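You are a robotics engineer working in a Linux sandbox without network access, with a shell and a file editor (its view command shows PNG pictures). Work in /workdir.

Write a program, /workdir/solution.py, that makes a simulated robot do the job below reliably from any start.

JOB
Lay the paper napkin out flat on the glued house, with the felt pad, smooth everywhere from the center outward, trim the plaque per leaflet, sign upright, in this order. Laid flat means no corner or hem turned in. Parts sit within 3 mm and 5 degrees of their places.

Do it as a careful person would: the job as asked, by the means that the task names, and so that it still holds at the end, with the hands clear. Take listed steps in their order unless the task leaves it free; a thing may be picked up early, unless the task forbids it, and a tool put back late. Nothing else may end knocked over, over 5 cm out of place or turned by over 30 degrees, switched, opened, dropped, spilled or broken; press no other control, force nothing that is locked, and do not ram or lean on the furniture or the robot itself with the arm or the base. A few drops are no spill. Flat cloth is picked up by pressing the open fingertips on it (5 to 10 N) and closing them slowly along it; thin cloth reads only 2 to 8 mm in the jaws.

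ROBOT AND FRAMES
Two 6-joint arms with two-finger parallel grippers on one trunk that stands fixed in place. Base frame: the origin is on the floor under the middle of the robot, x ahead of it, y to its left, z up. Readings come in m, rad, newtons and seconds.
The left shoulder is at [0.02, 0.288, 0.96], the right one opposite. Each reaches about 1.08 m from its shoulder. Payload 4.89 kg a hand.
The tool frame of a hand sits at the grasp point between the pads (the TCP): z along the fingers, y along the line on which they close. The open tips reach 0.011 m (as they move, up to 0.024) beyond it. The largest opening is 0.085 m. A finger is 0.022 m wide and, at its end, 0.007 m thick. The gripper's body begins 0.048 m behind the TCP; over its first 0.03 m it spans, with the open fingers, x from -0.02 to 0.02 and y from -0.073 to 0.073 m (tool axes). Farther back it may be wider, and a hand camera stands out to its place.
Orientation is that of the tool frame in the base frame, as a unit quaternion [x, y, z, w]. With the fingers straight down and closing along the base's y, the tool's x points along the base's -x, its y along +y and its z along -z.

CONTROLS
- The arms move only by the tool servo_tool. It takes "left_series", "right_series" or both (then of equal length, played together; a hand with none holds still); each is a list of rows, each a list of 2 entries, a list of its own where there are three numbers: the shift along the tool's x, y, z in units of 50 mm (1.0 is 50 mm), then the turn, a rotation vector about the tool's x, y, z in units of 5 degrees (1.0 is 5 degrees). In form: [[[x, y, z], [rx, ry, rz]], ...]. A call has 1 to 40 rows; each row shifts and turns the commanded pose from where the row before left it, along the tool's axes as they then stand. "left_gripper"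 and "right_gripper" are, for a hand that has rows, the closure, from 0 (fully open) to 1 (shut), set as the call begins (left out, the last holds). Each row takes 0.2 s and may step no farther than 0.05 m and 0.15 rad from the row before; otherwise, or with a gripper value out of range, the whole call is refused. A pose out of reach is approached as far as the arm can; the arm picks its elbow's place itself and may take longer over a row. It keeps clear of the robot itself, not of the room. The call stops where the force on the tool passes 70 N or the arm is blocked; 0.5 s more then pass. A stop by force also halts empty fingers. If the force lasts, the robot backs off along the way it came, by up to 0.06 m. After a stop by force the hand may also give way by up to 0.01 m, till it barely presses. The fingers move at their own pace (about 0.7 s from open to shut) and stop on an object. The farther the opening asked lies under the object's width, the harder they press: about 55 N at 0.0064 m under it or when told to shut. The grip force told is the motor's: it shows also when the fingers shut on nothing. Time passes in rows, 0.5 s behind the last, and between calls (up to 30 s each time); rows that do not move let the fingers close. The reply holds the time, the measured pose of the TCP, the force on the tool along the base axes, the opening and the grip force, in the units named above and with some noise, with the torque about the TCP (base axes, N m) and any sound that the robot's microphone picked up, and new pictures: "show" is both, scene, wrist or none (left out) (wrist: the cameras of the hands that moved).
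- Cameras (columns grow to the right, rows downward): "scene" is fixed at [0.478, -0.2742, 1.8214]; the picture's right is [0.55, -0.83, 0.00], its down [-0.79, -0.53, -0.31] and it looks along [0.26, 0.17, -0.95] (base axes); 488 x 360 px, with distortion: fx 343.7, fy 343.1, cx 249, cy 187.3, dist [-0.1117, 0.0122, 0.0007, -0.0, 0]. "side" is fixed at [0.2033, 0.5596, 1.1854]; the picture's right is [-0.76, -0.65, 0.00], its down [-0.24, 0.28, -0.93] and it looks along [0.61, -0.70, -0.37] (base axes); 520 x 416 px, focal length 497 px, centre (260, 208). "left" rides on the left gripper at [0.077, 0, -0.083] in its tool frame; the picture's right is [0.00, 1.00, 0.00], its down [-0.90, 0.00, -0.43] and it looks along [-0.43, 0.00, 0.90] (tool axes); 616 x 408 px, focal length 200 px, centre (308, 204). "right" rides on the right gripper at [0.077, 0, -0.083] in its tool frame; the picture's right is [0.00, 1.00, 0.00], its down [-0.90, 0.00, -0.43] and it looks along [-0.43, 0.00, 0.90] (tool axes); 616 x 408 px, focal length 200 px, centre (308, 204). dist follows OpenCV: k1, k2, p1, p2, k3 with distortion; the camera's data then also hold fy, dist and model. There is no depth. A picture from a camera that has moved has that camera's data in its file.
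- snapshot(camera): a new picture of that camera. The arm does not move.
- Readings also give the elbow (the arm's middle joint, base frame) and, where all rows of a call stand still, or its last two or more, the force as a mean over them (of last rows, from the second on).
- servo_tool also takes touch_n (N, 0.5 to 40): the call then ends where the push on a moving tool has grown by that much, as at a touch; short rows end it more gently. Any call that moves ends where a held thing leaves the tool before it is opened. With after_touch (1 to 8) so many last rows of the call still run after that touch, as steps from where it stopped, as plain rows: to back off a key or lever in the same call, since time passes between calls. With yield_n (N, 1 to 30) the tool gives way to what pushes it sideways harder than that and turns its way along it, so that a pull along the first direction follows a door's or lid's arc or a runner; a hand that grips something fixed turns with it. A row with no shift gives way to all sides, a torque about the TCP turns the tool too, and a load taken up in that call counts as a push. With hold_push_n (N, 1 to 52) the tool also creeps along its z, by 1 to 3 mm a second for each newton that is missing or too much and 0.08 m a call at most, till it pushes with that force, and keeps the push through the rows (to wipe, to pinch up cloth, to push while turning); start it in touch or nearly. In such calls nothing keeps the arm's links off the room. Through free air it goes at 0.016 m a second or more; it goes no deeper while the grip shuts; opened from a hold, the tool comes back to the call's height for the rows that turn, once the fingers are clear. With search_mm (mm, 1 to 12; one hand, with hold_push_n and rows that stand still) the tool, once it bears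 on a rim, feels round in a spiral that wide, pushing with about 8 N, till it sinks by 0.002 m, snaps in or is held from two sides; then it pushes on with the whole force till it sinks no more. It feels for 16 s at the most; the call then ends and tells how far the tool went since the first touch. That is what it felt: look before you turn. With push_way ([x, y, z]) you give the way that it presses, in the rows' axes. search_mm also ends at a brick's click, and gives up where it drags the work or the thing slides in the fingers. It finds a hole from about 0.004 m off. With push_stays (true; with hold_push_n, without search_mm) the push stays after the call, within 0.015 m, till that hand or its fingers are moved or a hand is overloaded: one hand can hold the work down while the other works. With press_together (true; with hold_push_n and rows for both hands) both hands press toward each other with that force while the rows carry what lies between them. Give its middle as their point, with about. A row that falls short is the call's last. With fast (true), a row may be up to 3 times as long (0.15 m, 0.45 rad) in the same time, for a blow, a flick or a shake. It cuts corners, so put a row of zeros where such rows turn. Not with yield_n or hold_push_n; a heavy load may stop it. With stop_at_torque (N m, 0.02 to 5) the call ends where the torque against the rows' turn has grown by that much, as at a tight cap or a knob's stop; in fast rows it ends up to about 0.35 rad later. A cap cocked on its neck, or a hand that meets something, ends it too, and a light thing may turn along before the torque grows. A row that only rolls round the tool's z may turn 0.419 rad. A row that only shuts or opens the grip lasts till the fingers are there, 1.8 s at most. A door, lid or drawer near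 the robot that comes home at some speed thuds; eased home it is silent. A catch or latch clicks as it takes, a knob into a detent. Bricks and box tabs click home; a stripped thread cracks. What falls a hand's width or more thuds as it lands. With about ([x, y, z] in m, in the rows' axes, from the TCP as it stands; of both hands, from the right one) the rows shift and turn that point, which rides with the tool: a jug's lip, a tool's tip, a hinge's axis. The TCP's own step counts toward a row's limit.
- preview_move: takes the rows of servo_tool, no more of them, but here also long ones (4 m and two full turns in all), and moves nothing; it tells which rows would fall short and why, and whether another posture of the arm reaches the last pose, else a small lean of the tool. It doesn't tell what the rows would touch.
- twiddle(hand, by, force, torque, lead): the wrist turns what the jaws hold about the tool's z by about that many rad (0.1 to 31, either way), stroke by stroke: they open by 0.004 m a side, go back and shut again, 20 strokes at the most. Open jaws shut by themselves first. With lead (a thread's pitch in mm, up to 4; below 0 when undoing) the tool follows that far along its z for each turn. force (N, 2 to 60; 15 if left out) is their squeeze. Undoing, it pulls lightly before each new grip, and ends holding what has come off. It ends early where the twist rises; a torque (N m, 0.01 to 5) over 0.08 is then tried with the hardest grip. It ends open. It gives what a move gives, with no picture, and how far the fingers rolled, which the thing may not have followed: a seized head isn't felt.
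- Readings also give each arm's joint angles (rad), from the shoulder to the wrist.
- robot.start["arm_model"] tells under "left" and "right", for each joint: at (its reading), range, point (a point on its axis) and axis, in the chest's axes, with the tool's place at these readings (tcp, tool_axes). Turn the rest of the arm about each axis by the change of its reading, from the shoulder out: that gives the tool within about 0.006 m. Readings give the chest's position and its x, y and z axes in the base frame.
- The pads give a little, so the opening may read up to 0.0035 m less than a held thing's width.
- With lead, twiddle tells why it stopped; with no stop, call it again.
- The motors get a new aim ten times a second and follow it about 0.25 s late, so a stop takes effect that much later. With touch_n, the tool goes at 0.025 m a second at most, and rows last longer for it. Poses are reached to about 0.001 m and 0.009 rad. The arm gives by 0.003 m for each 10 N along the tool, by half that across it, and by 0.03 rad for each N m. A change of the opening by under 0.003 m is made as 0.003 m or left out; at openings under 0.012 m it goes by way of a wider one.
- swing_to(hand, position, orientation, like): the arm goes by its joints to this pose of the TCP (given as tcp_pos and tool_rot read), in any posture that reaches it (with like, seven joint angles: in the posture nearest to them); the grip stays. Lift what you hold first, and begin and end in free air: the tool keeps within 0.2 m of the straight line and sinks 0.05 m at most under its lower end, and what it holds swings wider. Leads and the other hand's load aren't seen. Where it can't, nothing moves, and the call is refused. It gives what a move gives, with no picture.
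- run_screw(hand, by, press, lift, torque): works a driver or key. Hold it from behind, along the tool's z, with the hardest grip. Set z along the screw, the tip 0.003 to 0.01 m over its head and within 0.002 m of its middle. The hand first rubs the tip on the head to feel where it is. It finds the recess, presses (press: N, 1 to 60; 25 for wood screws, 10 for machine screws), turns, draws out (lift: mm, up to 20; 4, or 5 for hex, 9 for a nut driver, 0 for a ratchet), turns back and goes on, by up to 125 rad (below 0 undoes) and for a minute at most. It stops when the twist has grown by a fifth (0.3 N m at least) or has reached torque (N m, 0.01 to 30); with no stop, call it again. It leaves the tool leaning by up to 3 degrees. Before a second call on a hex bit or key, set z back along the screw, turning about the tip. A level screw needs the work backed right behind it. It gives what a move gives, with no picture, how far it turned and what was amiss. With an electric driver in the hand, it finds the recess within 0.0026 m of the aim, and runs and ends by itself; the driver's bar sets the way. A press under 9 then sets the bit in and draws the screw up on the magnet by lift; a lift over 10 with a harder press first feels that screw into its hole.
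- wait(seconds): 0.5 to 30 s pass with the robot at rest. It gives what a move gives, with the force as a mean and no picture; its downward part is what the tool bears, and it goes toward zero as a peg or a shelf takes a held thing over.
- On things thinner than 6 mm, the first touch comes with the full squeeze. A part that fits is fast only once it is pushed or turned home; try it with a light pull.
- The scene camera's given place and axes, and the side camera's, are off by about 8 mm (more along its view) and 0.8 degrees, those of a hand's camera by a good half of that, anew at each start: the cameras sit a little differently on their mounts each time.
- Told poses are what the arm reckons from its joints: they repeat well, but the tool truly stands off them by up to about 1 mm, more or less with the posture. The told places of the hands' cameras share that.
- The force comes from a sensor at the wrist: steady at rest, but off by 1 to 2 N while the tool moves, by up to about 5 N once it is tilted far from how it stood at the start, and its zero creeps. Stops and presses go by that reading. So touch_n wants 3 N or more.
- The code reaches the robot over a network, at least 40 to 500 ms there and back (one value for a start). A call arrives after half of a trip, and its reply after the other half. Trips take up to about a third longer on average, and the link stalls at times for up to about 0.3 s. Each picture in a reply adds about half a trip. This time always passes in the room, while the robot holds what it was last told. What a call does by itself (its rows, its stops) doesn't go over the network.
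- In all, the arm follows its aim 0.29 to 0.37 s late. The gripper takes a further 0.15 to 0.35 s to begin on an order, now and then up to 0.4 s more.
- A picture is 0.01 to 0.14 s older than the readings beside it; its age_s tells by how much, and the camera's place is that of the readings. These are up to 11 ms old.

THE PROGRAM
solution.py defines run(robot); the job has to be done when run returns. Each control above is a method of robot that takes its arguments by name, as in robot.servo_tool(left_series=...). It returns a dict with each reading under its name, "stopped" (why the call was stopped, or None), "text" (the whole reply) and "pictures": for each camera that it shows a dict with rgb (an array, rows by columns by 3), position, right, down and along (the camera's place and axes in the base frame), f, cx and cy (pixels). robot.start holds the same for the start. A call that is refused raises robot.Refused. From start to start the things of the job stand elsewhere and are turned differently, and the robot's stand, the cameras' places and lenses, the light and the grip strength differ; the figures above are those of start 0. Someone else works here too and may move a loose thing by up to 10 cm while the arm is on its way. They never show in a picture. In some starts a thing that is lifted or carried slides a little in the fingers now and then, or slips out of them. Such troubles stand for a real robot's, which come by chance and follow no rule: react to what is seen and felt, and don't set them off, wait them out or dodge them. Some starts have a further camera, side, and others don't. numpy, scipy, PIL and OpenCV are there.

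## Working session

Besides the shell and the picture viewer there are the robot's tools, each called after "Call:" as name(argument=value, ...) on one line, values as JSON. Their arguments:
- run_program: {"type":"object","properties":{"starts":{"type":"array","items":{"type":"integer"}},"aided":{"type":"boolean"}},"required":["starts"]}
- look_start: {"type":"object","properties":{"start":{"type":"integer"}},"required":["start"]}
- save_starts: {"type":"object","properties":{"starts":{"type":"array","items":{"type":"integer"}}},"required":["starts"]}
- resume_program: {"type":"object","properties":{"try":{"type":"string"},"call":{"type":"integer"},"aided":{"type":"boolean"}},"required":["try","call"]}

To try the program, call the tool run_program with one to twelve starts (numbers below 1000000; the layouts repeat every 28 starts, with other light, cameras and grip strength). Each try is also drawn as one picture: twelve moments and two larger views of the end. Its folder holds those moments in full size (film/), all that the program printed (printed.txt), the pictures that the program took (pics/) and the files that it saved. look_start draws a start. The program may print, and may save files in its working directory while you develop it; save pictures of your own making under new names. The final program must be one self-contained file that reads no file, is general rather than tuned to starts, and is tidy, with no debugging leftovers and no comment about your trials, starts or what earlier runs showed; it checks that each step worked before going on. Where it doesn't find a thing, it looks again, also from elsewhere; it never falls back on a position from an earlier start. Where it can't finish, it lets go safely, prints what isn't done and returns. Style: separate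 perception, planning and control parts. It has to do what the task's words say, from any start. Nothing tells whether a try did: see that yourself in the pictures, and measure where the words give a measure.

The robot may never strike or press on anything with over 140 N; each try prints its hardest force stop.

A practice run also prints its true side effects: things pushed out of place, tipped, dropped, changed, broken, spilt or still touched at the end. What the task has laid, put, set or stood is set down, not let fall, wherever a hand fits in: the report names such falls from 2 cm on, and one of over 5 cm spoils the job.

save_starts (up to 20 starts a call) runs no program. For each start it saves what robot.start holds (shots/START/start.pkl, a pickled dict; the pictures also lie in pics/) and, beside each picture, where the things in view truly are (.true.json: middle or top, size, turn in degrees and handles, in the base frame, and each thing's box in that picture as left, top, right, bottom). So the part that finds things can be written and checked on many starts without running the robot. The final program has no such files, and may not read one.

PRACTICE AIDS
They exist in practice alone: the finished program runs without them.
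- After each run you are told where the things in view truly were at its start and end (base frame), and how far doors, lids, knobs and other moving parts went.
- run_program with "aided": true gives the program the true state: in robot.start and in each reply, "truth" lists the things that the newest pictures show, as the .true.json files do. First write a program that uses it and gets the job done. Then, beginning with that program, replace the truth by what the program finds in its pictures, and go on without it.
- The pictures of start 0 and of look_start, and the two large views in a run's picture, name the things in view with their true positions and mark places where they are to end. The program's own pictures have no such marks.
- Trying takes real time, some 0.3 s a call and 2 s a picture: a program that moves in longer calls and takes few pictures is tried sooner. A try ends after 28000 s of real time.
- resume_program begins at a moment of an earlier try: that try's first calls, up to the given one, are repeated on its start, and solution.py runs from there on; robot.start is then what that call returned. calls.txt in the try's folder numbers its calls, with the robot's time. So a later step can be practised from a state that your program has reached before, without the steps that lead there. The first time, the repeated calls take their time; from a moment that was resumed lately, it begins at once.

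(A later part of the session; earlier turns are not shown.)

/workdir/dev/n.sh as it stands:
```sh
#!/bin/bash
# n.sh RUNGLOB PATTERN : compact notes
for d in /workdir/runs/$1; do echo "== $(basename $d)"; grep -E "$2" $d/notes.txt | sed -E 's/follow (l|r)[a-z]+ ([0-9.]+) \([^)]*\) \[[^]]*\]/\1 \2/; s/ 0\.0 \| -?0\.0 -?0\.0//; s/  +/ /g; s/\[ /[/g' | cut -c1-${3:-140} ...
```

Call:
run_program(starts=[2,7,9,10,21,0,1,3,4,5,6,8], aided=true)

```text
start 2: the program ran to its end; ended at 664 s after 359 calls; force stops 0; side effects: none; picture: runs/080_start2/film.png
truly, at the start (base frame, m): paper napkin middle [0.732, 0.222, 0.741], its own corners [[0.664, 0.276, 0.74], [0.664, 0.168, 0.74], [0.772, 0.168, 0.74], [0.772, 0.276, 0.741]], 100% lying open; glued house top [0.861, 0.005, 0.778], turned 2.0 degrees; felt pad middle [0.896, 0.276, 0.759], turned 34.0 degrees; plaque middle [0.861, 0.017, 0.759], turned 2.0 degrees; roof slat middle [0.678, -0.089, 0.756], turned -69.0 degrees; roof slat middle [0.813, -0.239, 0.756], turned -81.0 degrees; chimney middle [0.803, -0.345, 0.755], turned 107.0 degrees; flat tree middle [0.714, -0.216, 0.753], turned 178.0 degrees; flat tree middle [0.994, -0.256, 0.753], turned -16.0 degrees; star middle [0.859, -0.421, 0.75], turned -19.0 degrees; snowflake disc middle [0.621, 0.188, 0.75], turned -41.0 degrees; noel sign middle [0.691, -0.432, 0.75], turned 131.0 degrees; gold tree middle [0.677, 0.407, 0.772], turned -180.0 degrees
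truly, at the end (base frame, m): paper napkin middle [0.84, 0.001, 0.779], its own corners [[0.785, -0.066, 0.778], [0.893, -0.067, 0.777], [0.893, 0.041, 0.78], [0.797, 0.038, 0.787]], 100% lying open; glued house top [0.839, 0.007, 0.778], turned 1.0 degrees; felt pad middle [0.895, 0.276, 0.759], turned 34.0 degrees; plaque middle [0.839, 0.019, 0.759], turned 1.0 degrees; roof slat middle [0.678, -0.089, 0.756], turned -69.0 degrees; roof slat middle [0.813, -0.239, 0.756], turned -81.0 degrees; chimney middle [0.803, -0.345, 0.755], turned 107.0 degrees; flat tree middle [0.714, -0.216, 0.753], turned 178.0 degrees; flat tree middle [0.994, -0.256, 0.753], turned -16.0 degrees; star middle [0.859, -0.421, 0.75], turned -19.0 degrees; snowflake disc middle [0.621, 0.188, 0.75], turned -41.0 degrees; noel sign middle [0.691, -0.432, 0.75], turned 131.0 degrees; tiny house middle [0.677, 0.475, 0.773], turned -84.0 degrees; gold tree middle [0.677, 0.407, 0.772], turned -180.0 degrees; favor base middle [0.675, 0.58, 0.753], turned -90.0 degrees

start 7: the program ran to its end; ended at 638 s after 366 calls; force stops 0; side effects: none; picture: runs/080_start7/film.png
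truly, at the start (base frame, m): paper napkin middle [0.782, 0.122, 0.741], its own corners [[0.714, 0.176, 0.74], [0.714, 0.068, 0.74], [0.822, 0.068, 0.74], [0.822, 0.176, 0.741]], 100% lying open; glued house top [0.832, -0.12, 0.778], turned 2.0 degrees; felt pad middle [0.816, 0.245, 0.759], turned -115.0 degrees; plaque middle [0.832, -0.108, 0.759], turned 2.0 degrees; roof slat middle [0.691, -0.447, 0.756], turned 78.0 degrees; roof slat middle [0.766, -0.588, 0.756], turned -19.0 degrees; chimney middle [0.768, -0.504, 0.755], turned -123.0 degrees; flat tree middle [0.924, -0.349, 0.753], turned -61.0 degrees; flat tree middle [0.796, -0.422, 0.753], turned 94.0 degrees; star middle [0.829, -0.33, 0.75], turned -174.0 degrees; snowflake disc middle [0.723, 0.224, 0.75], turned 92.0 degrees; noel sign middle [0.74, -0.327, 0.75], turned -93.0 degrees; gold tree middle [0.727, 0.307, 0.772], turned -180.0 degrees; tiny house middle [0.727, 0.375, 0.773], turned -84.0 degrees
truly, at the end (base frame, m): paper napkin middle [0.793, -0.107, 0.779], its own corners [[0.738, -0.172, 0.778], [0.845, -0.173, 0.778], [0.846, -0.067, 0.782], [0.746, -0.068, 0.784]], 100% lying open; glued house top [0.794, -0.101, 0.778], turned 0.0 degrees; felt pad middle [0.814, 0.245, 0.759], turned -115.0 degrees; plaque middle [0.794, -0.089, 0.759], turned 0.0 degrees; roof slat middle [0.691, -0.447, 0.756], turned 78.0 degrees; roof slat middle [0.766, -0.588, 0.756], turned -19.0 degrees; chimney middle [0.768, -0.504, 0.755], turned -123.0 degrees; flat tree middle [0.924, -0.349, 0.753], turned -61.0 degrees; flat tree middle [0.796, -0.422, 0.753], turned 94.0 degrees; star middle [0.829, -0.33, 0.75], turned -174.0 degrees; snowflake disc middle [0.723, 0.224, 0.75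], turned 92.0 degrees; noel sign middle [0.74, -0.327, 0.75], turned -93.0 degrees; favor base middle [0.725, 0.48, 0.753], turned -90.0 degrees; tiny house middle [0.727, 0.375, 0.773], turned -84.0 degrees

start 9: the program ran to its end; ended at 674 s after 378 calls; force stops 0; side effects: none; picture: runs/080_start9/film.png
truly, at the start (base frame, m): paper napkin middle [0.732, 0.222, 0.741], its own corners [[0.664, 0.276, 0.74], [0.664, 0.168, 0.74], [0.772, 0.168, 0.74], [0.773, 0.276, 0.741]], 100% lying open; glued house top [0.854, 0.011, 0.778], turned 176.0 degrees; felt pad middle [0.762, 0.322, 0.759], turned 109.0 degrees; plaque middle [0.853, -0.001, 0.759], turned 176.0 degrees; roof slat middle [0.668, -0.212, 0.756], turned -166.0 degrees; roof slat middle [0.69, -0.305, 0.756], turned 141.0 degrees; chimney middle [0.884, -0.436, 0.755], turned 113.0 degrees; flat tree middle [0.789, -0.226, 0.753], turned -167.0 degrees; flat tree middle [0.957, -0.32, 0.753], turned -169.0 degrees; star middle [0.931, -0.231, 0.75], turned -90.0 degrees; snowflake disc middle [0.672, 0.329, 0.75], turned -127.0 degrees; noel sign middle [0.665, 0.027, 0.75], turned -73.0 degrees; gold tree middle [0.677, 0.407, 0.772], turned 180.0 degrees; tiny house middle [0.677, 0.475, 0.773], turned -84.0 degrees
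truly, at the end (base frame, m): paper napkin middle [0.844, 0.021, 0.779], its own corners [[0.903, 0.083, 0.783], [0.797, 0.092, 0.781], [0.794, -0.013, 0.779], [0.885, -0.019, 0.783]], 98% lying open; glued house top [0.842, 0.018, 0.778], turned 175.0 degrees; felt pad middle [0.763, 0.324, 0.759], turned 109.0 degrees; plaque middle [0.841, 0.006, 0.759], turned 175.0 degrees; roof slat middle [0.668, -0.212, 0.756], turned -166.0 degrees; roof slat middle [0.69, -0.305, 0.756], turned 141.0 degrees; chimney middle [0.884, -0.436, 0.755], turned 113.0 degrees; flat tree middle [0.789, -0.226, 0.753], turned -167.0 degrees; flat tree middle [0.957, -0.32, 0.753], turned -169.0 degrees; star middle [0.931, -0.231, 0.75], turned -90.0 degrees; snowflake disc middle [0.672, 0.329, 0.75], turned -127.0 degrees; noel sign middle [0.665, 0.027, 0.75], turned -73.0 degrees; tiny house middle [0.677, 0.475, 0.773], turned -84.0 degrees; gold tree middle [0.677, 0.407, 0.772], turned 180.0 degrees; favor base middle [0.675, 0.58, 0.753], turned -90.0 degrees

start 10: the program ran to its end; ended at 701 s after 380 calls; force stops 0; side effects: none; picture: runs/080_start10/film.png
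truly, at the start (base frame, m): paper napkin middle [0.732, 0.222, 0.741], its own corners [[0.664, 0.276, 0.74], [0.664, 0.168, 0.74], [0.772, 0.168, 0.74], [0.773, 0.276, 0.741]], 100% lying open; glued house top [0.841, -0.007, 0.778], turned 86.0 degrees; felt pad middle [0.863, 0.243, 0.759], turned -116.0 degrees; plaque middle [0.829, -0.006, 0.759], turned 86.0 degrees; roof slat middle [0.767, -0.258, 0.756], turned 70.0 degrees; roof slat middle [0.683, -0.462, 0.756], turned -169.0 degrees; chimney middle [0.74, -0.382, 0.755], turned -91.0 degrees; flat tree middle [0.876, -0.279, 0.753], turned -75.0 degrees; flat tree middle [0.858, -0.436, 0.753], turned -122.0 degrees; star middle [0.656, -0.361, 0.75], turned 80.0 degrees; snowflake disc middle [0.636, 0.296, 0.75], turned 93.0 degrees; noel sign middle [0.687, -0.254, 0.75], turned -94.0 degrees; gold tree middle [0.677, 0.407, 0.772], turned 180.0 degrees
truly, at the end (base frame, m): paper napkin middle [0.826, -0.003, 0.779], its own corners [[0.887, -0.065, 0.786], [0.9, 0.039, 0.781], [0.792, 0.053, 0.781], [0.783, -0.044, 0.782]], 100% lying open; glued house top [0.822, -0.001, 0.778], turned 86.0 degrees; felt pad middle [0.866, 0.243, 0.759], turned -116.0 degrees; plaque middle [0.81, -0.001, 0.759], turned 86.0 degrees; roof slat middle [0.767, -0.258, 0.756], turned 70.0 degrees; roof slat middle [0.683, -0.462, 0.756], turned -169.0 degrees; chimney middle [0.74, -0.382, 0.755], turned -91.0 degrees; flat tree middle [0.876, -0.279, 0.753], turned -75.0 degrees; flat tree middle [0.858, -0.436, 0.753], turned -122.0 degrees; star middle [0.656, -0.361, 0.75], turned 80.0 degrees; snowflake disc middle [0.636, 0.296, 0.75], turned 93.0 degrees; noel sign middle [0.687, -0.254, 0.75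], turned -94.0 degrees; tiny house middle [0.677, 0.475, 0.773], turned -84.0 degrees; gold tree middle [0.677, 0.407, 0.772], turned 180.0 degrees; favor base middle [0.675, 0.58, 0.753], turned -90.0 degrees

start 21: the program ran to its end; ended at 603 s after 352 calls; force stops 0; side effects: none; picture: runs/080_start21/film.png
truly, at the start (base frame, m): paper napkin middle [0.732, 0.222, 0.741], its own corners [[0.664, 0.276, 0.74], [0.664, 0.168, 0.74], [0.772, 0.168, 0.74], [0.773, 0.276, 0.741]], 100% lying open; glued house top [0.811, 0.01, 0.778], turned 85.0 degrees; felt pad middle [0.741, 0.332, 0.759], turned 95.0 degrees; plaque middle [0.799, 0.011, 0.759], turned 85.0 degrees; roof slat middle [0.652, -0.225, 0.756], turned -89.0 degrees; roof slat middle [0.613, -0.235, 0.756], turned 88.0 degrees; chimney middle [0.73, -0.385, 0.755], turned 113.0 degrees; flat tree middle [0.771, -0.214, 0.753], turned -3.0 degrees; flat tree middle [0.923, -0.337, 0.753], turned 146.0 degrees; star middle [0.866, -0.242, 0.75], turned 176.0 degrees; snowflake disc middle [0.673, 0.322, 0.75], turned 97.0 degrees; noel sign middle [0.703, -0.217, 0.75], turned -85.0 degrees; gold tree middle [0.677, 0.407, 0.772], turned 180.0 degrees; tiny house middle [0.677, 0.475, 0.773], turned -84.0 degrees
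truly, at the end (base frame, m): paper napkin middle [0.817, 0.009, 0.779], its own corners [[0.879, -0.05, 0.781], [0.888, 0.056, 0.784], [0.783, 0.061, 0.781], [0.776, -0.031, 0.783]], 100% lying open; glued house top [0.811, 0.01, 0.778], turned 85.0 degrees; felt pad middle [0.741, 0.333, 0.759], turned 93.0 degrees; plaque middle [0.799, 0.011, 0.759], turned 85.0 degrees; roof slat middle [0.652, -0.225, 0.756], turned -89.0 degrees; roof slat middle [0.613, -0.235, 0.756], turned 88.0 degrees; chimney middle [0.73, -0.385, 0.755], turned 113.0 degrees; flat tree middle [0.771, -0.214, 0.753], turned -3.0 degrees; flat tree middle [0.923, -0.337, 0.753], turned 146.0 degrees; star middle [0.866, -0.242, 0.75], turned 176.0 degrees; snowflake disc middle [0.673, 0.322, 0.75], turned 97.0 degrees; noel sign middle [0.703, -0.217, 0.75], turned -85.0 degrees; tiny house middle [0.677, 0.475, 0.773], turned -84.0 degrees; gold tree middle [0.677, 0.407, 0.772], turned 180.0 degrees; favor base middle [0.675, 0.58, 0.753], turned -90.0 degrees

start 0: the program ran to its end; ended at 510 s after 260 calls; force stops 0; side effects: none; picture: runs/080_start0/film.png
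truly, at the start (base frame, m): paper napkin middle [0.732, 0.122, 0.741], its own corners [[0.664, 0.176, 0.74], [0.664, 0.068, 0.74], [0.772, 0.068, 0.74], [0.772, 0.176, 0.741]], 100% lying open; glued house top [0.809, -0.078, 0.778], turned -92.0 degrees; felt pad middle [0.817, 0.26, 0.759], turned 142.0 degrees; plaque middle [0.821, -0.078, 0.759], turned -92.0 degrees; roof slat middle [0.624, -0.313, 0.756], turned -74.0 degrees; roof slat middle [0.675, -0.582, 0.756], turned -158.0 degrees; chimney middle [0.959, -0.334, 0.755], turned -16.0 degrees; flat tree middle [0.78, -0.322, 0.753], turned -85.0 degrees; flat tree middle [0.745, -0.435, 0.753], turned 5.0 degrees; star middle [0.889, -0.495, 0.75], turned -143.0 degrees; snowflake disc middle [0.628, 0.052, 0.75], turned 174.0 degrees; noel sign middle [0.696, -0.305, 0.75], turned 103.0 degrees; gold tree middle [0.677, 0.307, 0.772], turned -180.0 degrees; tiny house middle [0.677, 0.375, 0.773], turned -84.0 degrees
truly, at the end (base frame, m): paper napkin middle [0.732, 0.122, 0.741], its own corners [[0.664, 0.176, 0.74], [0.664, 0.068, 0.74], [0.772, 0.068, 0.74], [0.772, 0.176, 0.741]], 100% lying open; glued house top [0.809, -0.078, 0.778], turned -92.0 degrees; felt pad middle [0.832, 0.238, 0.759], turned 180.0 degrees; plaque middle [0.821, -0.078, 0.759], turned -92.0 degrees; roof slat middle [0.624, -0.313, 0.756], turned -74.0 degrees; roof slat middle [0.897, 0.161, 0.747], turned -28.0 degrees; chimney middle [0.905, -0.29, 0.755], turned -90.0 degrees; flat tree middle [0.78, -0.322, 0.753], turned -85.0 degrees; flat tree middle [0.685, -0.276, 0.753], turned 90.0 degrees; star middle [0.889, -0.495, 0.75], turned -143.0 degrees; snowflake disc middle [0.628, 0.052, 0.75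], turned 174.0 degrees; noel sign middle [0.945, 0.223, 0.75], turned 180.0 degrees; favor base middle [0.675, 0.48, 0.753], turned -90.0 degrees; tiny house middle [0.677, 0.375, 0.773], turned -84.0 degrees; gold tree middle [0.677, 0.307, 0.772], turned -180.0 degrees
the roof slat slipped from the right hand; trying again
the roof slat slipped from the left hand; trying again

start 1: the program ran to its end; ended at 339 s after 193 calls; force stops 0; side effects: none; picture: runs/080_start1/film.png
truly, at the start (base frame, m): paper napkin middle [0.732, 0.222, 0.741], its own corners [[0.664, 0.276, 0.74], [0.664, 0.168, 0.74], [0.772, 0.168, 0.74], [0.773, 0.276, 0.741]], 100% lying open; glued house top [0.793, -0.001, 0.778], turned -95.0 degrees; felt pad middle [0.857, 0.266, 0.759], turned -132.0 degrees; plaque middle [0.805, -0.002, 0.759], turned -95.0 degrees; roof slat middle [0.87, -0.259, 0.756], turned 80.0 degrees; roof slat middle [0.719, -0.481, 0.756], turned 167.0 degrees; chimney middle [0.642, -0.357, 0.755], turned -8.0 degrees; flat tree middle [0.774, -0.243, 0.753], turned -72.0 degrees; flat tree middle [0.731, -0.349, 0.753], turned 28.0 degrees; star middle [0.673, -0.212, 0.75], turned -96.0 degrees; snowflake disc middle [0.72, 0.314, 0.75], turned -100.0 degrees; noel sign middle [0.952, -0.396, 0.75], turned 171.0 degrees; gold tree middle [0.677, 0.407, 0.772], turned 180.0 degrees; tiny house middle [0.677, 0.475, 0.773], turned -84.0 degrees
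truly, at the end (base frame, m): paper napkin middle [0.732, 0.222, 0.741], its own corners [[0.664, 0.276, 0.74], [0.664, 0.168, 0.74], [0.772, 0.168, 0.74], [0.773, 0.276, 0.741]], 100% lying open; glued house top [0.793, -0.001, 0.778], turned -95.0 degrees; felt pad middle [0.778, -0.087, 0.777], turned -105.0 degrees; plaque middle [0.805, -0.002, 0.759], turned -95.0 degrees; roof slat middle [0.855, -0.11, 0.765], turned 81.0 degrees; roof slat middle [0.719, -0.481, 0.756], turned 167.0 degrees; chimney middle [0.821, -0.126, 0.769], turned 179.0 degrees; flat tree middle [0.914, -0.224, 0.753], turned -89.0 degrees; flat tree middle [0.731, -0.349, 0.753], turned 28.0 degrees; star middle [0.673, -0.212, 0.75], turned -96.0 degrees; snowflake disc middle [0.72, 0.314, 0.75], turned -100.0 degrees; noel sign middle [0.859, -0.315, 0.75], turned -180.0 degrees; tiny house middle [0.677, 0.475, 0.773], turned -84.0 degrees; gold tree middle [0.677, 0.407, 0.772], turned 180.0 degrees; favor base middle [0.675, 0.58, 0.753], turned -90.0 degrees

start 3: the program ran to its end; ended at 690 s after 328 calls; force stops 0; side effects: none; picture: runs/080_start3/film.png
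truly, at the start (base frame, m): paper napkin middle [0.732, 0.222, 0.741], its own corners [[0.664, 0.276, 0.74], [0.664, 0.168, 0.74], [0.772, 0.168, 0.74], [0.773, 0.276, 0.741]], 100% lying open; glued house top [0.765, 0.014, 0.778], turned -89.0 degrees; felt pad middle [0.902, 0.368, 0.759], turned 14.0 degrees; plaque middle [0.777, 0.014, 0.759], turned -89.0 degrees; roof slat middle [0.832, -0.328, 0.756], turned 160.0 degrees; roof slat middle [0.716, -0.399, 0.756], turned -58.0 degrees; chimney middle [0.67, -0.194, 0.755], turned 4.0 degrees; flat tree middle [0.771, -0.221, 0.753], turned -179.0 degrees; flat tree middle [0.929, -0.195, 0.753], turned -35.0 degrees; star middle [0.84, -0.427, 0.75], turned 75.0 degrees; snowflake disc middle [0.64, 0.355, 0.75], turned 94.0 degrees; noel sign middle [0.682, -0.489, 0.75], turned 178.0 degrees; gold tree middle [0.677, 0.407, 0.772], turned 180.0 degrees
truly, at the end (base frame, m): paper napkin middle [0.732, 0.222, 0.741], its own corners [[0.664, 0.276, 0.74], [0.664, 0.168, 0.74], [0.772, 0.168, 0.74], [0.773, 0.276, 0.741]], 100% lying open; glued house top [0.767, 0.01, 0.778], turned -90.0 degrees; felt pad middle [0.869, 0.053, 0.773], turned 19.0 degrees; plaque middle [0.779, 0.01, 0.759], turned -90.0 degrees; roof slat middle [0.832, -0.328, 0.756], turned 160.0 degrees; roof slat middle [0.679, -0.315, 0.747], turned 0.0 degrees; chimney middle [0.894, 0.265, 0.755], turned -90.0 degrees; flat tree middle [0.805, -0.193, 0.753], turned -90.0 degrees; flat tree middle [0.929, -0.195, 0.753], turned -35.0 degrees; star middle [0.84, -0.427, 0.75], turned 75.0 degrees; snowflake disc middle [0.64, 0.355, 0.75], turned 94.0 degrees; noel sign middle [0.698, -0.263, 0.75], turned 180.0 degrees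; tiny house middle [0.677, 0.475, 0.773], turned -84.0 degrees; gold tree middle [0.677, 0.407, 0.772], turned 180.0 degrees; favor base middle [0.675, 0.58, 0.753], turned -90.0 degrees
truly, parts that move: iron heat dial turns from 0 (shut) to 270 (open) degrees: 0 at the start, 0 to 0 on the way, 0 at the end

start 4: the program ran to its end; ended at 625 s after 343 calls; force stops 0; side effects: none; picture: runs/080_start4/film.png
truly, at the start (base frame, m): paper napkin middle [0.732, 0.222, 0.741], its own corners [[0.664, 0.276, 0.74], [0.664, 0.168, 0.74], [0.772, 0.168, 0.74], [0.773, 0.276, 0.741]], 100% lying open; glued house top [0.797, -0.001, 0.778], turned -91.0 degrees; felt pad middle [0.797, 0.327, 0.759], turned 149.0 degrees; plaque middle [0.809, -0.002, 0.759], turned -91.0 degrees; roof slat middle [0.644, -0.235, 0.756], turned 111.0 degrees; roof slat middle [0.805, -0.454, 0.756], turned -83.0 degrees; chimney middle [0.682, -0.473, 0.755], turned 59.0 degrees; flat tree middle [0.928, -0.213, 0.753], turned -66.0 degrees; flat tree middle [0.891, -0.331, 0.753], turned 125.0 degrees; star middle [0.693, -0.367, 0.75], turned -150.0 degrees; snowflake disc middle [0.664, 0.339, 0.75], turned -132.0 degrees; noel sign middle [0.749, -0.261, 0.75], turned -117.0 degrees
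truly, at the end (base frame, m):

start 5: the program ran to its end; ended at 374 s after 214 calls; force stops 0; side effects: none; picture: runs/080_start5/film.png
truly, at the start (base frame, m): paper napkin middle [0.732, 0.222, 0.741], its own corners [[0.664, 0.276, 0.74], [0.664, 0.168, 0.74], [0.772, 0.168, 0.74], [0.773, 0.276, 0.741]], 100% lying open; glued house top [0.753, 0.012, 0.778], turned -92.0 degrees; felt pad middle [0.85, 0.346, 0.759], turned 143.0 degrees; plaque middle [0.765, 0.012, 0.759], turned -92.0 degrees; roof slat middle [0.633, -0.208, 0.756], turned -87.0 degrees; roof slat middle [0.778, -0.456, 0.756], turned -169.0 degrees; chimney middle [0.709, -0.346, 0.755], turned -44.0 degrees; flat tree middle [0.773, -0.193, 0.753], turned -178.0 degrees; flat tree middle [0.883, -0.365, 0.753], turned 95.0 degrees; star middle [0.885, -0.197, 0.75], turned -171.0 degrees; snowflake disc middle [0.726, 0.334, 0.75], turned 167.0 degrees; noel sign middle [0.692, -0.2, 0.75], turned -87.0 degrees; gold tree middle [0.677, 0.407, 0.772], turned 180.0 degrees; tiny house middle [0.677, 0.475, 0.773], turned -84.0 degrees
truly, at the end (base frame, m): paper napkin middle [0.732, 0.222, 0.741], its own corners [[0.664, 0.276, 0.74], [0.664, 0.168, 0.74], [0.772, 0.168, 0.74], [0.773, 0.276, 0.741]], 100% lying open; glued house top [0.753, 0.012, 0.778], turned -92.0 degrees; felt pad middle [0.893, 0.204, 0.759], turned 177.0 degrees; plaque middle [0.765, 0.012, 0.759], turned -92.0 degrees; roof slat middle [0.73, -0.219, 0.747], turned -91.0 degrees; roof slat middle [0.778, -0.456, 0.756], turned -169.0 degrees; chimney middle [0.678, 0.083, 0.773], turned -63.0 degrees; flat tree middle [0.674, -0.329, 0.753], turned -180.0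 degrees; flat tree middle [0.883, -0.365, 0.753], turned 95.0 degrees; star middle [0.885, -0.197, 0.75], turned -171.0 degrees; snowflake disc middle [0.726, 0.334, 0.75], turned 167.0 degrees; noel sign middle [0.692, -0.2, 0.75], turned -87.0 degrees; tiny house middle [0.677, 0.475, 0.773], turned -84.0 degrees; gold tree middle [0.677, 0.407, 0.772], turned 180.0 degrees; favor base middle [0.675, 0.58, 0.753], turned -90.0 degrees

start 6: the program ran to its end; ended at 328 s after 185 calls; force stops 0; side effects: none; picture: runs/080_start6/film.png
truly, at the start (base frame, m): paper napkin middle [0.732, 0.222, 0.741], its own corners [[0.664, 0.276, 0.74], [0.664, 0.168, 0.74], [0.772, 0.168, 0.74], [0.773, 0.276, 0.741]], 100% lying open; glued house top [0.78, 0.021, 0.778], turned -91.0 degrees; felt pad middle [0.873, 0.216, 0.759], turned 81.0 degrees; plaque middle [0.792, 0.02, 0.759], turned -91.0 degrees; roof slat middle [0.711, -0.258, 0.756], turned -85.0 degrees; roof slat middle [0.683, -0.412, 0.756], turned -92.0 degrees; chimney middle [0.835, -0.45, 0.755], turned -145.0 degrees; flat tree middle [0.815, -0.188, 0.753], turned 85.0 degrees; flat tree middle [0.627, -0.365, 0.753], turned 178.0 degrees; star middle [0.993, -0.17, 0.75], turned 5.0 degrees; snowflake disc middle [0.816, 0.322, 0.75], turned 162.0 degrees; noel sign middle [0.932, -0.369, 0.75], turned -169.0 degrees; gold tree middle [0.677, 0.407, 0.772], turned 180.0 degrees
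truly, at the end (base frame, m): paper napkin middle [0.732, 0.222, 0.741], its own corners [[0.664, 0.276, 0.74], [0.664, 0.168, 0.74], [0.772, 0.168, 0.74], [0.773, 0.276, 0.741]], 100% lying open; glued house top [0.78, 0.021, 0.778], turned -91.0 degrees; felt pad middle [0.675, -0.171, 0.759], turned 135.0 degrees; plaque middle [0.792, 0.02, 0.759], turned -91.0 degrees; roof slat middle [0.711, -0.258, 0.756], turned -85.0 degrees; roof slat middle [0.663, -0.407, 0.747], turned -101.0 degrees; chimney middle [0.795, -0.279, 0.755], turned -91.0 degrees; flat tree middle [0.815, -0.188, 0.753], turned 85.0 degrees; flat tree middle [0.626, -0.365, 0.753], turned 178.0 degrees; star middle [0.993, -0.17, 0.75], turned 5.0 degrees; snowflake disc middle [0.816, 0.322, 0.75], turned 162.0 degrees; noel sign middle [0.849, -0.081, 0.768], turned -146.0 degrees; tiny house middle [0.677, 0.475, 0.773], turned -84.0 degrees; gold tree middle [0.677, 0.407, 0.772], turned 180.0 degrees; favor base middle [0.675, 0.58, 0.753], turned -90.0 degrees

start 8: the program ran to its end; ended at 941 s after 463 calls; force stops 0; side effects: none; picture: runs/080_start8/film.png
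truly, at the start (base frame, m): paper napkin middle [0.732, 0.222, 0.741], its own corners [[0.664, 0.276, 0.74], [0.664, 0.168, 0.74], [0.772, 0.168, 0.74], [0.773, 0.276, 0.741]], 100% lying open; glued house top [0.775, 0.0, 0.778], turned -90.0 degrees; felt pad middle [0.786, 0.362, 0.759], turned -101.0 degrees; plaque middle [0.787, 0.0, 0.759], turned -90.0 degrees; roof slat middle [0.937, -0.246, 0.756], turned 132.0 degrees; roof slat middle [0.867, -0.412, 0.756], turned -168.0 degrees; chimney middle [0.724, -0.301, 0.755], turned -180.0 degrees; flat tree middle [0.774, -0.197, 0.753], turned 175.0 degrees; flat tree middle [0.785, -0.304, 0.753], turned -1.0 degrees; star middle [0.647, -0.288, 0.75], turned -20.0 degrees; snowflake disc middle [0.907, 0.202, 0.75], turned -117.0 degrees; noel sign middle [0.679, -0.18, 0.75], turned -20.0 degrees; gold tree middle [0.677, 0.407, 0.772], turned 180.0 degrees; tiny house middle [0.677, 0.475, 0.773], turned -84.0 degrees
truly, at the end (base frame, m): paper napkin middle [0.732, 0.222, 0.741], its own corners [[0.664, 0.276, 0.74], [0.664, 0.168, 0.74], [0.772, 0.168, 0.74], [0.773, 0.276, 0.741]], 100% lying open; glued house top [0.775, 0.0, 0.778], turned -90.0 degrees; felt pad middle [0.804, -0.123, 0.773], turned -124.0 degrees; plaque middle [0.787, 0.0, 0.759], turned -90.0 degrees; roof slat middle [0.884, 0.315, 0.756], turned 0.0 degrees; roof slat middle [0.867, -0.412, 0.756], turned -168.0 degrees; chimney middle [0.9, -0.314, 0.755], turned 90.0 degrees; flat tree middle [0.773, -0.169, 0.764], turned 108.0 degrees; flat tree middle [0.785, -0.304, 0.753], turned -1.0 degrees; star middle [0.647, -0.288, 0.75], turned -20.0 degrees; snowflake disc middle [0.907, 0.202, 0.75], turned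 -117.0 degrees; noel sign middle [0.896, -0.221, 0.75], turned 0.0 degrees; tiny house middle [0.677, 0.475, 0.773], turned -84.0 degrees; gold tree middle [0.677, 0.407, 0.772], turned 180.0 degrees; favor base middle [0.675, 0.58, 0.753], turned -90.0 degrees
truly, parts that move: iron heat dial turns from 0 (shut) to 270 (open) degrees: 0 at the start, 0 to 0 on the way, 0 at the end
```

```bash
cd /workdir; for k in 0 1 3 4 5 6 8; do dev/n.sh 080_start$k 'DROPPED|RESULT|TROUBLE|SLIP|upset|underside|passed|STOP' 130 | sed -E 's/; the commanded.*//; s/ \[[-0-9. ]*\] rot/ rot/' | awk '{$1="";print}' | tr '\n' ';' | cut -c1-1900; echo; done
```

```text
 080_start0; p20 DROPPED roof slat; p24 upset 0.68 0.68 [-7.4 15.7 7.0 yaw-0.2 tilt90] [-7.3 15.8 6.7 yaw-0.2 tilt90] 90 89; p25 underside False False 0.056; p28 STOP stopped in row 35 (right hand): the held thing left the tool; p28 SLIP the roof slat slipped from the right hand; p32 upset 0.95 0.96 [7.3 15.3 7.0 yaw179.6 tilt90] [7.5 15.3 6.2 yaw179.6 tilt90] 90 89; p33 underside True False 0.002; p35 STOP stopped in row 3 (left hand): the held thing left the tool; p35 SLIP the roof slat slipped from the left hand; p39 upset 0.96 0.96 [-8.1 -12.5 7.0 yaw-0.3 tilt90] [7.2 15.7 6.3 yaw179.7 tilt90] 90 89; p40 underside False True 0.000; p40 TROUBLE there is no way to stand the roof slat up; p44 DROPPED chimney; p48 upset 0.96 0.96 [0.1 1.0 0.0 yaw-0.1 tilt0] [-0.1 1.2 0.3 yaw-0.1 tilt0] 0 1; p53 RESULT chimney [-0.0 0.6 0.0 yaw-0.3 tilt0]; p57 TROUBLE the left arm doesn't get where it is sent; p62 DROPPED sign; p66 upset 0.41 0.55 [-0.1 1.5 11.0 yaw-177.6 tilt14] [0.4 -0.8 11.3 yaw0.8 tilt14] 0 12; p71 RESULT sign [0.7 1.9 0.0 yaw-0.1 tilt0]; p75 DROPPED tree; p79 upset 0.75 0.75 [-0.5 1.0 0.0 yaw-0.2 tilt0] [-0.6 1.2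 0.5 yaw-0.2 tilt0] 0 1; p84 RESULT tree [0.6 1.5 0.0 yaw0.2 tilt0];

 080_start1; p20 DROPPED roof slat; p24 upset 0.82 0.82 [18.2 -3.4 7.0 yaw-179.9 tilt90] [18.3 -3.4 6.1 yaw-179.9 tilt90] 90 88; p25 underside True False 0.053; p25 TROUBLE there is no way to stand the roof slat up; p29 DROPPED chimney; p33 upset 0.95 0.95 [16.2 -4.7 11.0 yaw0.0 tilt90] [16.4 -4.7 10.9 yaw0.9 tilt90] 90 91; p34 TROUBLE there is no way to stand the chimney up; p38 DROPPED felt pad; p42 upset 0.58 0.79 [-19.3 7.1 13.5 yaw-2.0 tilt79] [-20.2 6.0 24.0 yaw-0.1 tilt79] 90 104; p43 underside False True 0.000; p43 TROUBLE there is no way to stand the felt pad up; p47 DROPPED sign; p51 upset 0.81 0.79 [1.6 -0.8 0.0 yaw-0.1 tilt0] [0.8 3.1 5.4 yaw-0.2 tilt0] 0 18; p56 RESULT sign [1.8 -0.2 0.0 yaw-0.0 tilt0]; p60 DROPPED tree; p64 upset 0.69 0.69 [1.7 -1.2 0.0 yaw-0.5 tilt0] [1.7 -1.1 -0.3 yaw-0.6 tilt0] 0 0; p69 RESULT tree [1.2 -0.7 0.0 yaw-0.4 tilt0];

 080_start3; p20 STOP stopped in row 8 (right hand): the arm was blocked (forearm on something outside); p20 TROUBLE the right arm was stopped: stopped in row 8 (right hand): the arm was blocked (forearm on something outside); the; p25 DROPPED chimney; p29 upset 0.87 0.91 [-13.0 -6.1 11.0 yaw0.0 tilt90] [-13.0 -5.9 10.6 yaw166.8 tilt90] 90 88; p33 passed 0.022 rot0.2 F[1.5 2.7 -1.2] 0.03; p40 RESULT chimney [1.2 0.6 0.0 yaw-0.2 tilt0]; p44 DROPPED felt pad; p48 upset 0.63 0.64 [12.5 -21.4 14.5 yaw0.4 tilt92] [11.8 -21.5 18.9 yaw-0.4 tilt92] 90 94; p49 underside True False 1.000; p55 upset 0.64 0.66 [11.7 -21.8 14.5 yaw-0.4 tilt92] [11.1 -21.8 18.5 yaw-1.0 tilt92] 90 94; p56 underside True False 1.000; p62 upset 0.62 0.71 [11.1 -22.0 14.5 yaw-0.1 tilt92] [10.7 -21.4 14.9 yaw-0.1 tilt92] 90 90; p63 underside True False 1.000; p69 upset 0.63 0.67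 [10.2 -21.5 14.5 yaw-0.4 tilt92] [10.0 -21.0 14.4 yaw-0.5 tilt92] 90 90; p70 underside True False 1.000; p76 upset 0.62 0.71 [-6.3 18.4 14.5 yaw-0.1 tilt92] [-6.6 18.9 15.0 yaw0.1 tilt92] 90 90; p77 underside False False 1.000; p83 upset 0.70 0.68 [9.3 -22.0 14.5 yaw0.2 tilt92] [8.5 -21.7 17.0 yaw-0.5 tilt92] 90 94; p84 underside True False 1.000; p90 upset 0.64 0.70 [8.7 -22.6 14.5 yaw-0.7 tilt92] [8.5 -22.2 15.0 yaw-0.7 tilt92] 90 90; p91 underside True False 1.000; p93 TROUBLE the felt pad could not be taken; p97 TROUBLE the right arm doesn't get where it is sent; p102 DROPPED tree; p106 upset 0.70 0.72 [0.8 -2.0 0.0 yaw-0.3 tilt0] [0.7 -2.1 -0.3 yaw-0.4 tilt0] 0 0; p111 RESULT tree [0.3 -1.5 0.0 yaw-0.0 tilt0];

 080_start4; p20 DROPPED roof slat; p24 upset 0.89 0.89 [1.2 0.6 0.0 yaw0.2 tilt0] [1.3 0.6 -0.1 yaw0.2 tilt0] 0 0; p29 RESULT roof slat [0.3 0.8 0.0 yaw0.2 tilt0]; p33 DROPPED chimney; p37 upset 0.98 0.98 [-12.1 -6.3 11.0 yaw0.0 tilt90] [-12.0 -6.4 10.9 yaw-11.6 tilt90] 90 91; p41 passed 0.0221 rot0.1 F[0.7 -2. -0.7] 0.03; p48 RESULT chimney [-0.0 1.1 0.0 yaw-0.2 tilt0]; p52 DROPPED felt pad; p87 TROUBLE the felt pad was not found; p94 DROPPED sign; p98 upset 0.90 0.94 [67.6 131.1 18.0 yaw174.1 tilt0] [67.3 131.3 18.9 yaw174.0 tilt0] 0 1; p103 RESULT sign [15.3 30.8 0.0 yaw116.5 tilt0]; p107 DROPPED tree; p111 upset 0.83 0.84 [-58.8 106.7 18.0 yaw-170.6 tilt0] [-58.8 106.6 17.5 yaw-170.7 tilt0] 0 0; p116 RESULT tree [-100.7 10.5 0.0 yaw-34.7 tilt0];

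 080_start5; p20 DROPPED roof slat; p24 upset 0.83 0.81 [-14.6 -0.7 7.0 yaw0.5 tilt90] [-14.6 -0.7 8.0 yaw0.5 tilt90] 90 91; p25 underside False False 0.841; p25 TROUBLE there is no way to stand the roof slat up; p29 DROPPED chimney; p33 upset 0.84 0.84 [1.0 -0.0 0.0 yaw-0.2 tilt0] [1.1 0.6 0.2 yaw-0.1 tilt0] 0 2; p33 TROUBLE there is no way to take the chimney; p37 DROPPED felt pad; p41 upset 0.81 0.85 [1.4 0.5 0.0 yaw0.4 tilt0] [1.7 -0.0 0.1 yaw0.4 tilt0] 0 1; p46 RESULT felt pad [1.5 0.8 0.0 yaw1.0 tilt0]; p60 TROUBLE the sign could not be taken; p64 DROPPED tree; p66 RESULT tree [1.2 -0.7 0.0 yaw0.0 tilt0];

 080_start6; p20 STOP stopped in row 3 (right hand): the held thing left the tool; p20 TROUBLE the roof slat slipped from the right hand; p24 STOP stopped in row 9 (right hand): the arm was blocked (forearm on something outside); p24 TROUBLE the right arm was stopped: stopped in row 9 (right hand): the arm was blocked (forearm on something outside); the; p29 DROPPED felt pad; p33 upset 0.95 0.95 [0.5 1.3 0.0 yaw0.5 tilt0] [0.4 1.2 -1.0 yaw0.4 tilt0] 0 0; p38 RESULT felt pad [0.1 -0.9 0.0 yaw0.5 tilt0]; p42 STOP stopped in row 14 (right hand): the held thing left the tool; p42 TROUBLE the sign slipped from the right hand; p56 TROUBLE the tree could not be taken;

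 080_start8; p20 DROPPED roof slat; p24 upset 0.76 0.88 [-12.4 -10.4 7.0 yaw-0.1 tilt90] [-11.7 -10.6 5.3 yaw0.0 tilt90] 90 89; p25 underside False False 0.007; p28 passed 0.0141 rot0.5 F[-0.4 -5.7 3.5] 0.032; p35 RESULT roof slat [0.9 -0.2 0.0 yaw-0.4 tilt0]; p39 DROPPED chimney; p43 upset 0.86 0.88 [0.1 -0.6 0.0 yaw-0.4 tilt0] [0.0 -0.5 0.2 yaw-0.3 tilt0] 0 0; p48 RESULT chimney [-0.0 -0.6 0.0 yaw-0.3 tilt0]; p52 DROPPED felt pad; p56 upset 0.67 0.72 [-16.6 7.9 14.5 yaw0.8 tilt92] [-17.1 8.3 15.2 yaw0.3 tilt92] 90 90; p57 underside False False 1.000; p63 upset 0.69 0.73 [-16.4 8.2 14.5 yaw1.3 tilt92] [-16.6 8.5 14.9 yaw0.7 tilt92] 90 88; p64 underside False False 1.000; p70 upset 0.68 0.69 [21.6 -12.2 14.5 yaw1.1 tilt92] [20.9 -12.2 15.9 yaw0.3 tilt92] 90 91; p71 underside True False 1.000; p77 upset 0.68 0.70 [21.1 -13.3 14.5 yaw-0.0 tilt92] [20.8 -13.2 16.2 yaw-0.1 tilt92] 90 92; p78 underside True False 1.000; p84 upset 0.70 0.74 [-16.5 9.0 14.5 yaw0.5 tilt92] [-16.6 9.2 14.5 yaw-0.1 tilt92] 90 88; p85 underside False False 1.000; p91 upset 0.69 0.73 [20.2 -12.9 14.5 yaw0.8 tilt92] [-16.9 9.6 14.5 yaw0.7 tilt92] 90 87; p92 underside True False 1.000; p98 upset 0.43 0.72 [1.2 -1.1 1.0 yaw-2.7 tilt92] [-16.4 9.5 14.8 yaw-0.1 tilt92] 0 88; p99 underside False False 1.000; p101 TROUBLE the felt pad could not be taken; p105 DROPPED sign; p109 upset 0.73 0.88 [0.6 -1.1 0.0 yaw-179.6 tilt0] [0.9 3.6 6.3 yaw-179.7 tilt0] 0 21; p114 RESULT sign [0.8 -0.2 0.0 yaw-0.3 tilt0]; p118 DROPPED tree; p122 upset 0.00 0.00 [0.8 -0.5 0.0 yaw0.4 tilt0] [0.8 -0.5 0.0 yaw0.4 tilt0] 0 0; p132 upset 0.00 0.00 [1.0 -0.6 0.0 yaw0.4 tilt0] [1.0 -0.6 0.0 yaw0.4 tilt0] 0 0; p142 upset 0.00 0.00 [0.7 -0.9 0.0 yaw0.3 tilt0] [0.7 -0.9 0.0 yaw0.3 tilt0] 0 0; p152 upset 0.00 0.00 [0.9 -0.8 0.0 yaw0.3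 tilt0] [0.9 -0.8 0.0 yaw0.3 tilt0] 0 0; p162 upset 0.00 0.00 [0.7 -0.5 0.0 yaw0.4 tilt0] [0.7 -0.5
```

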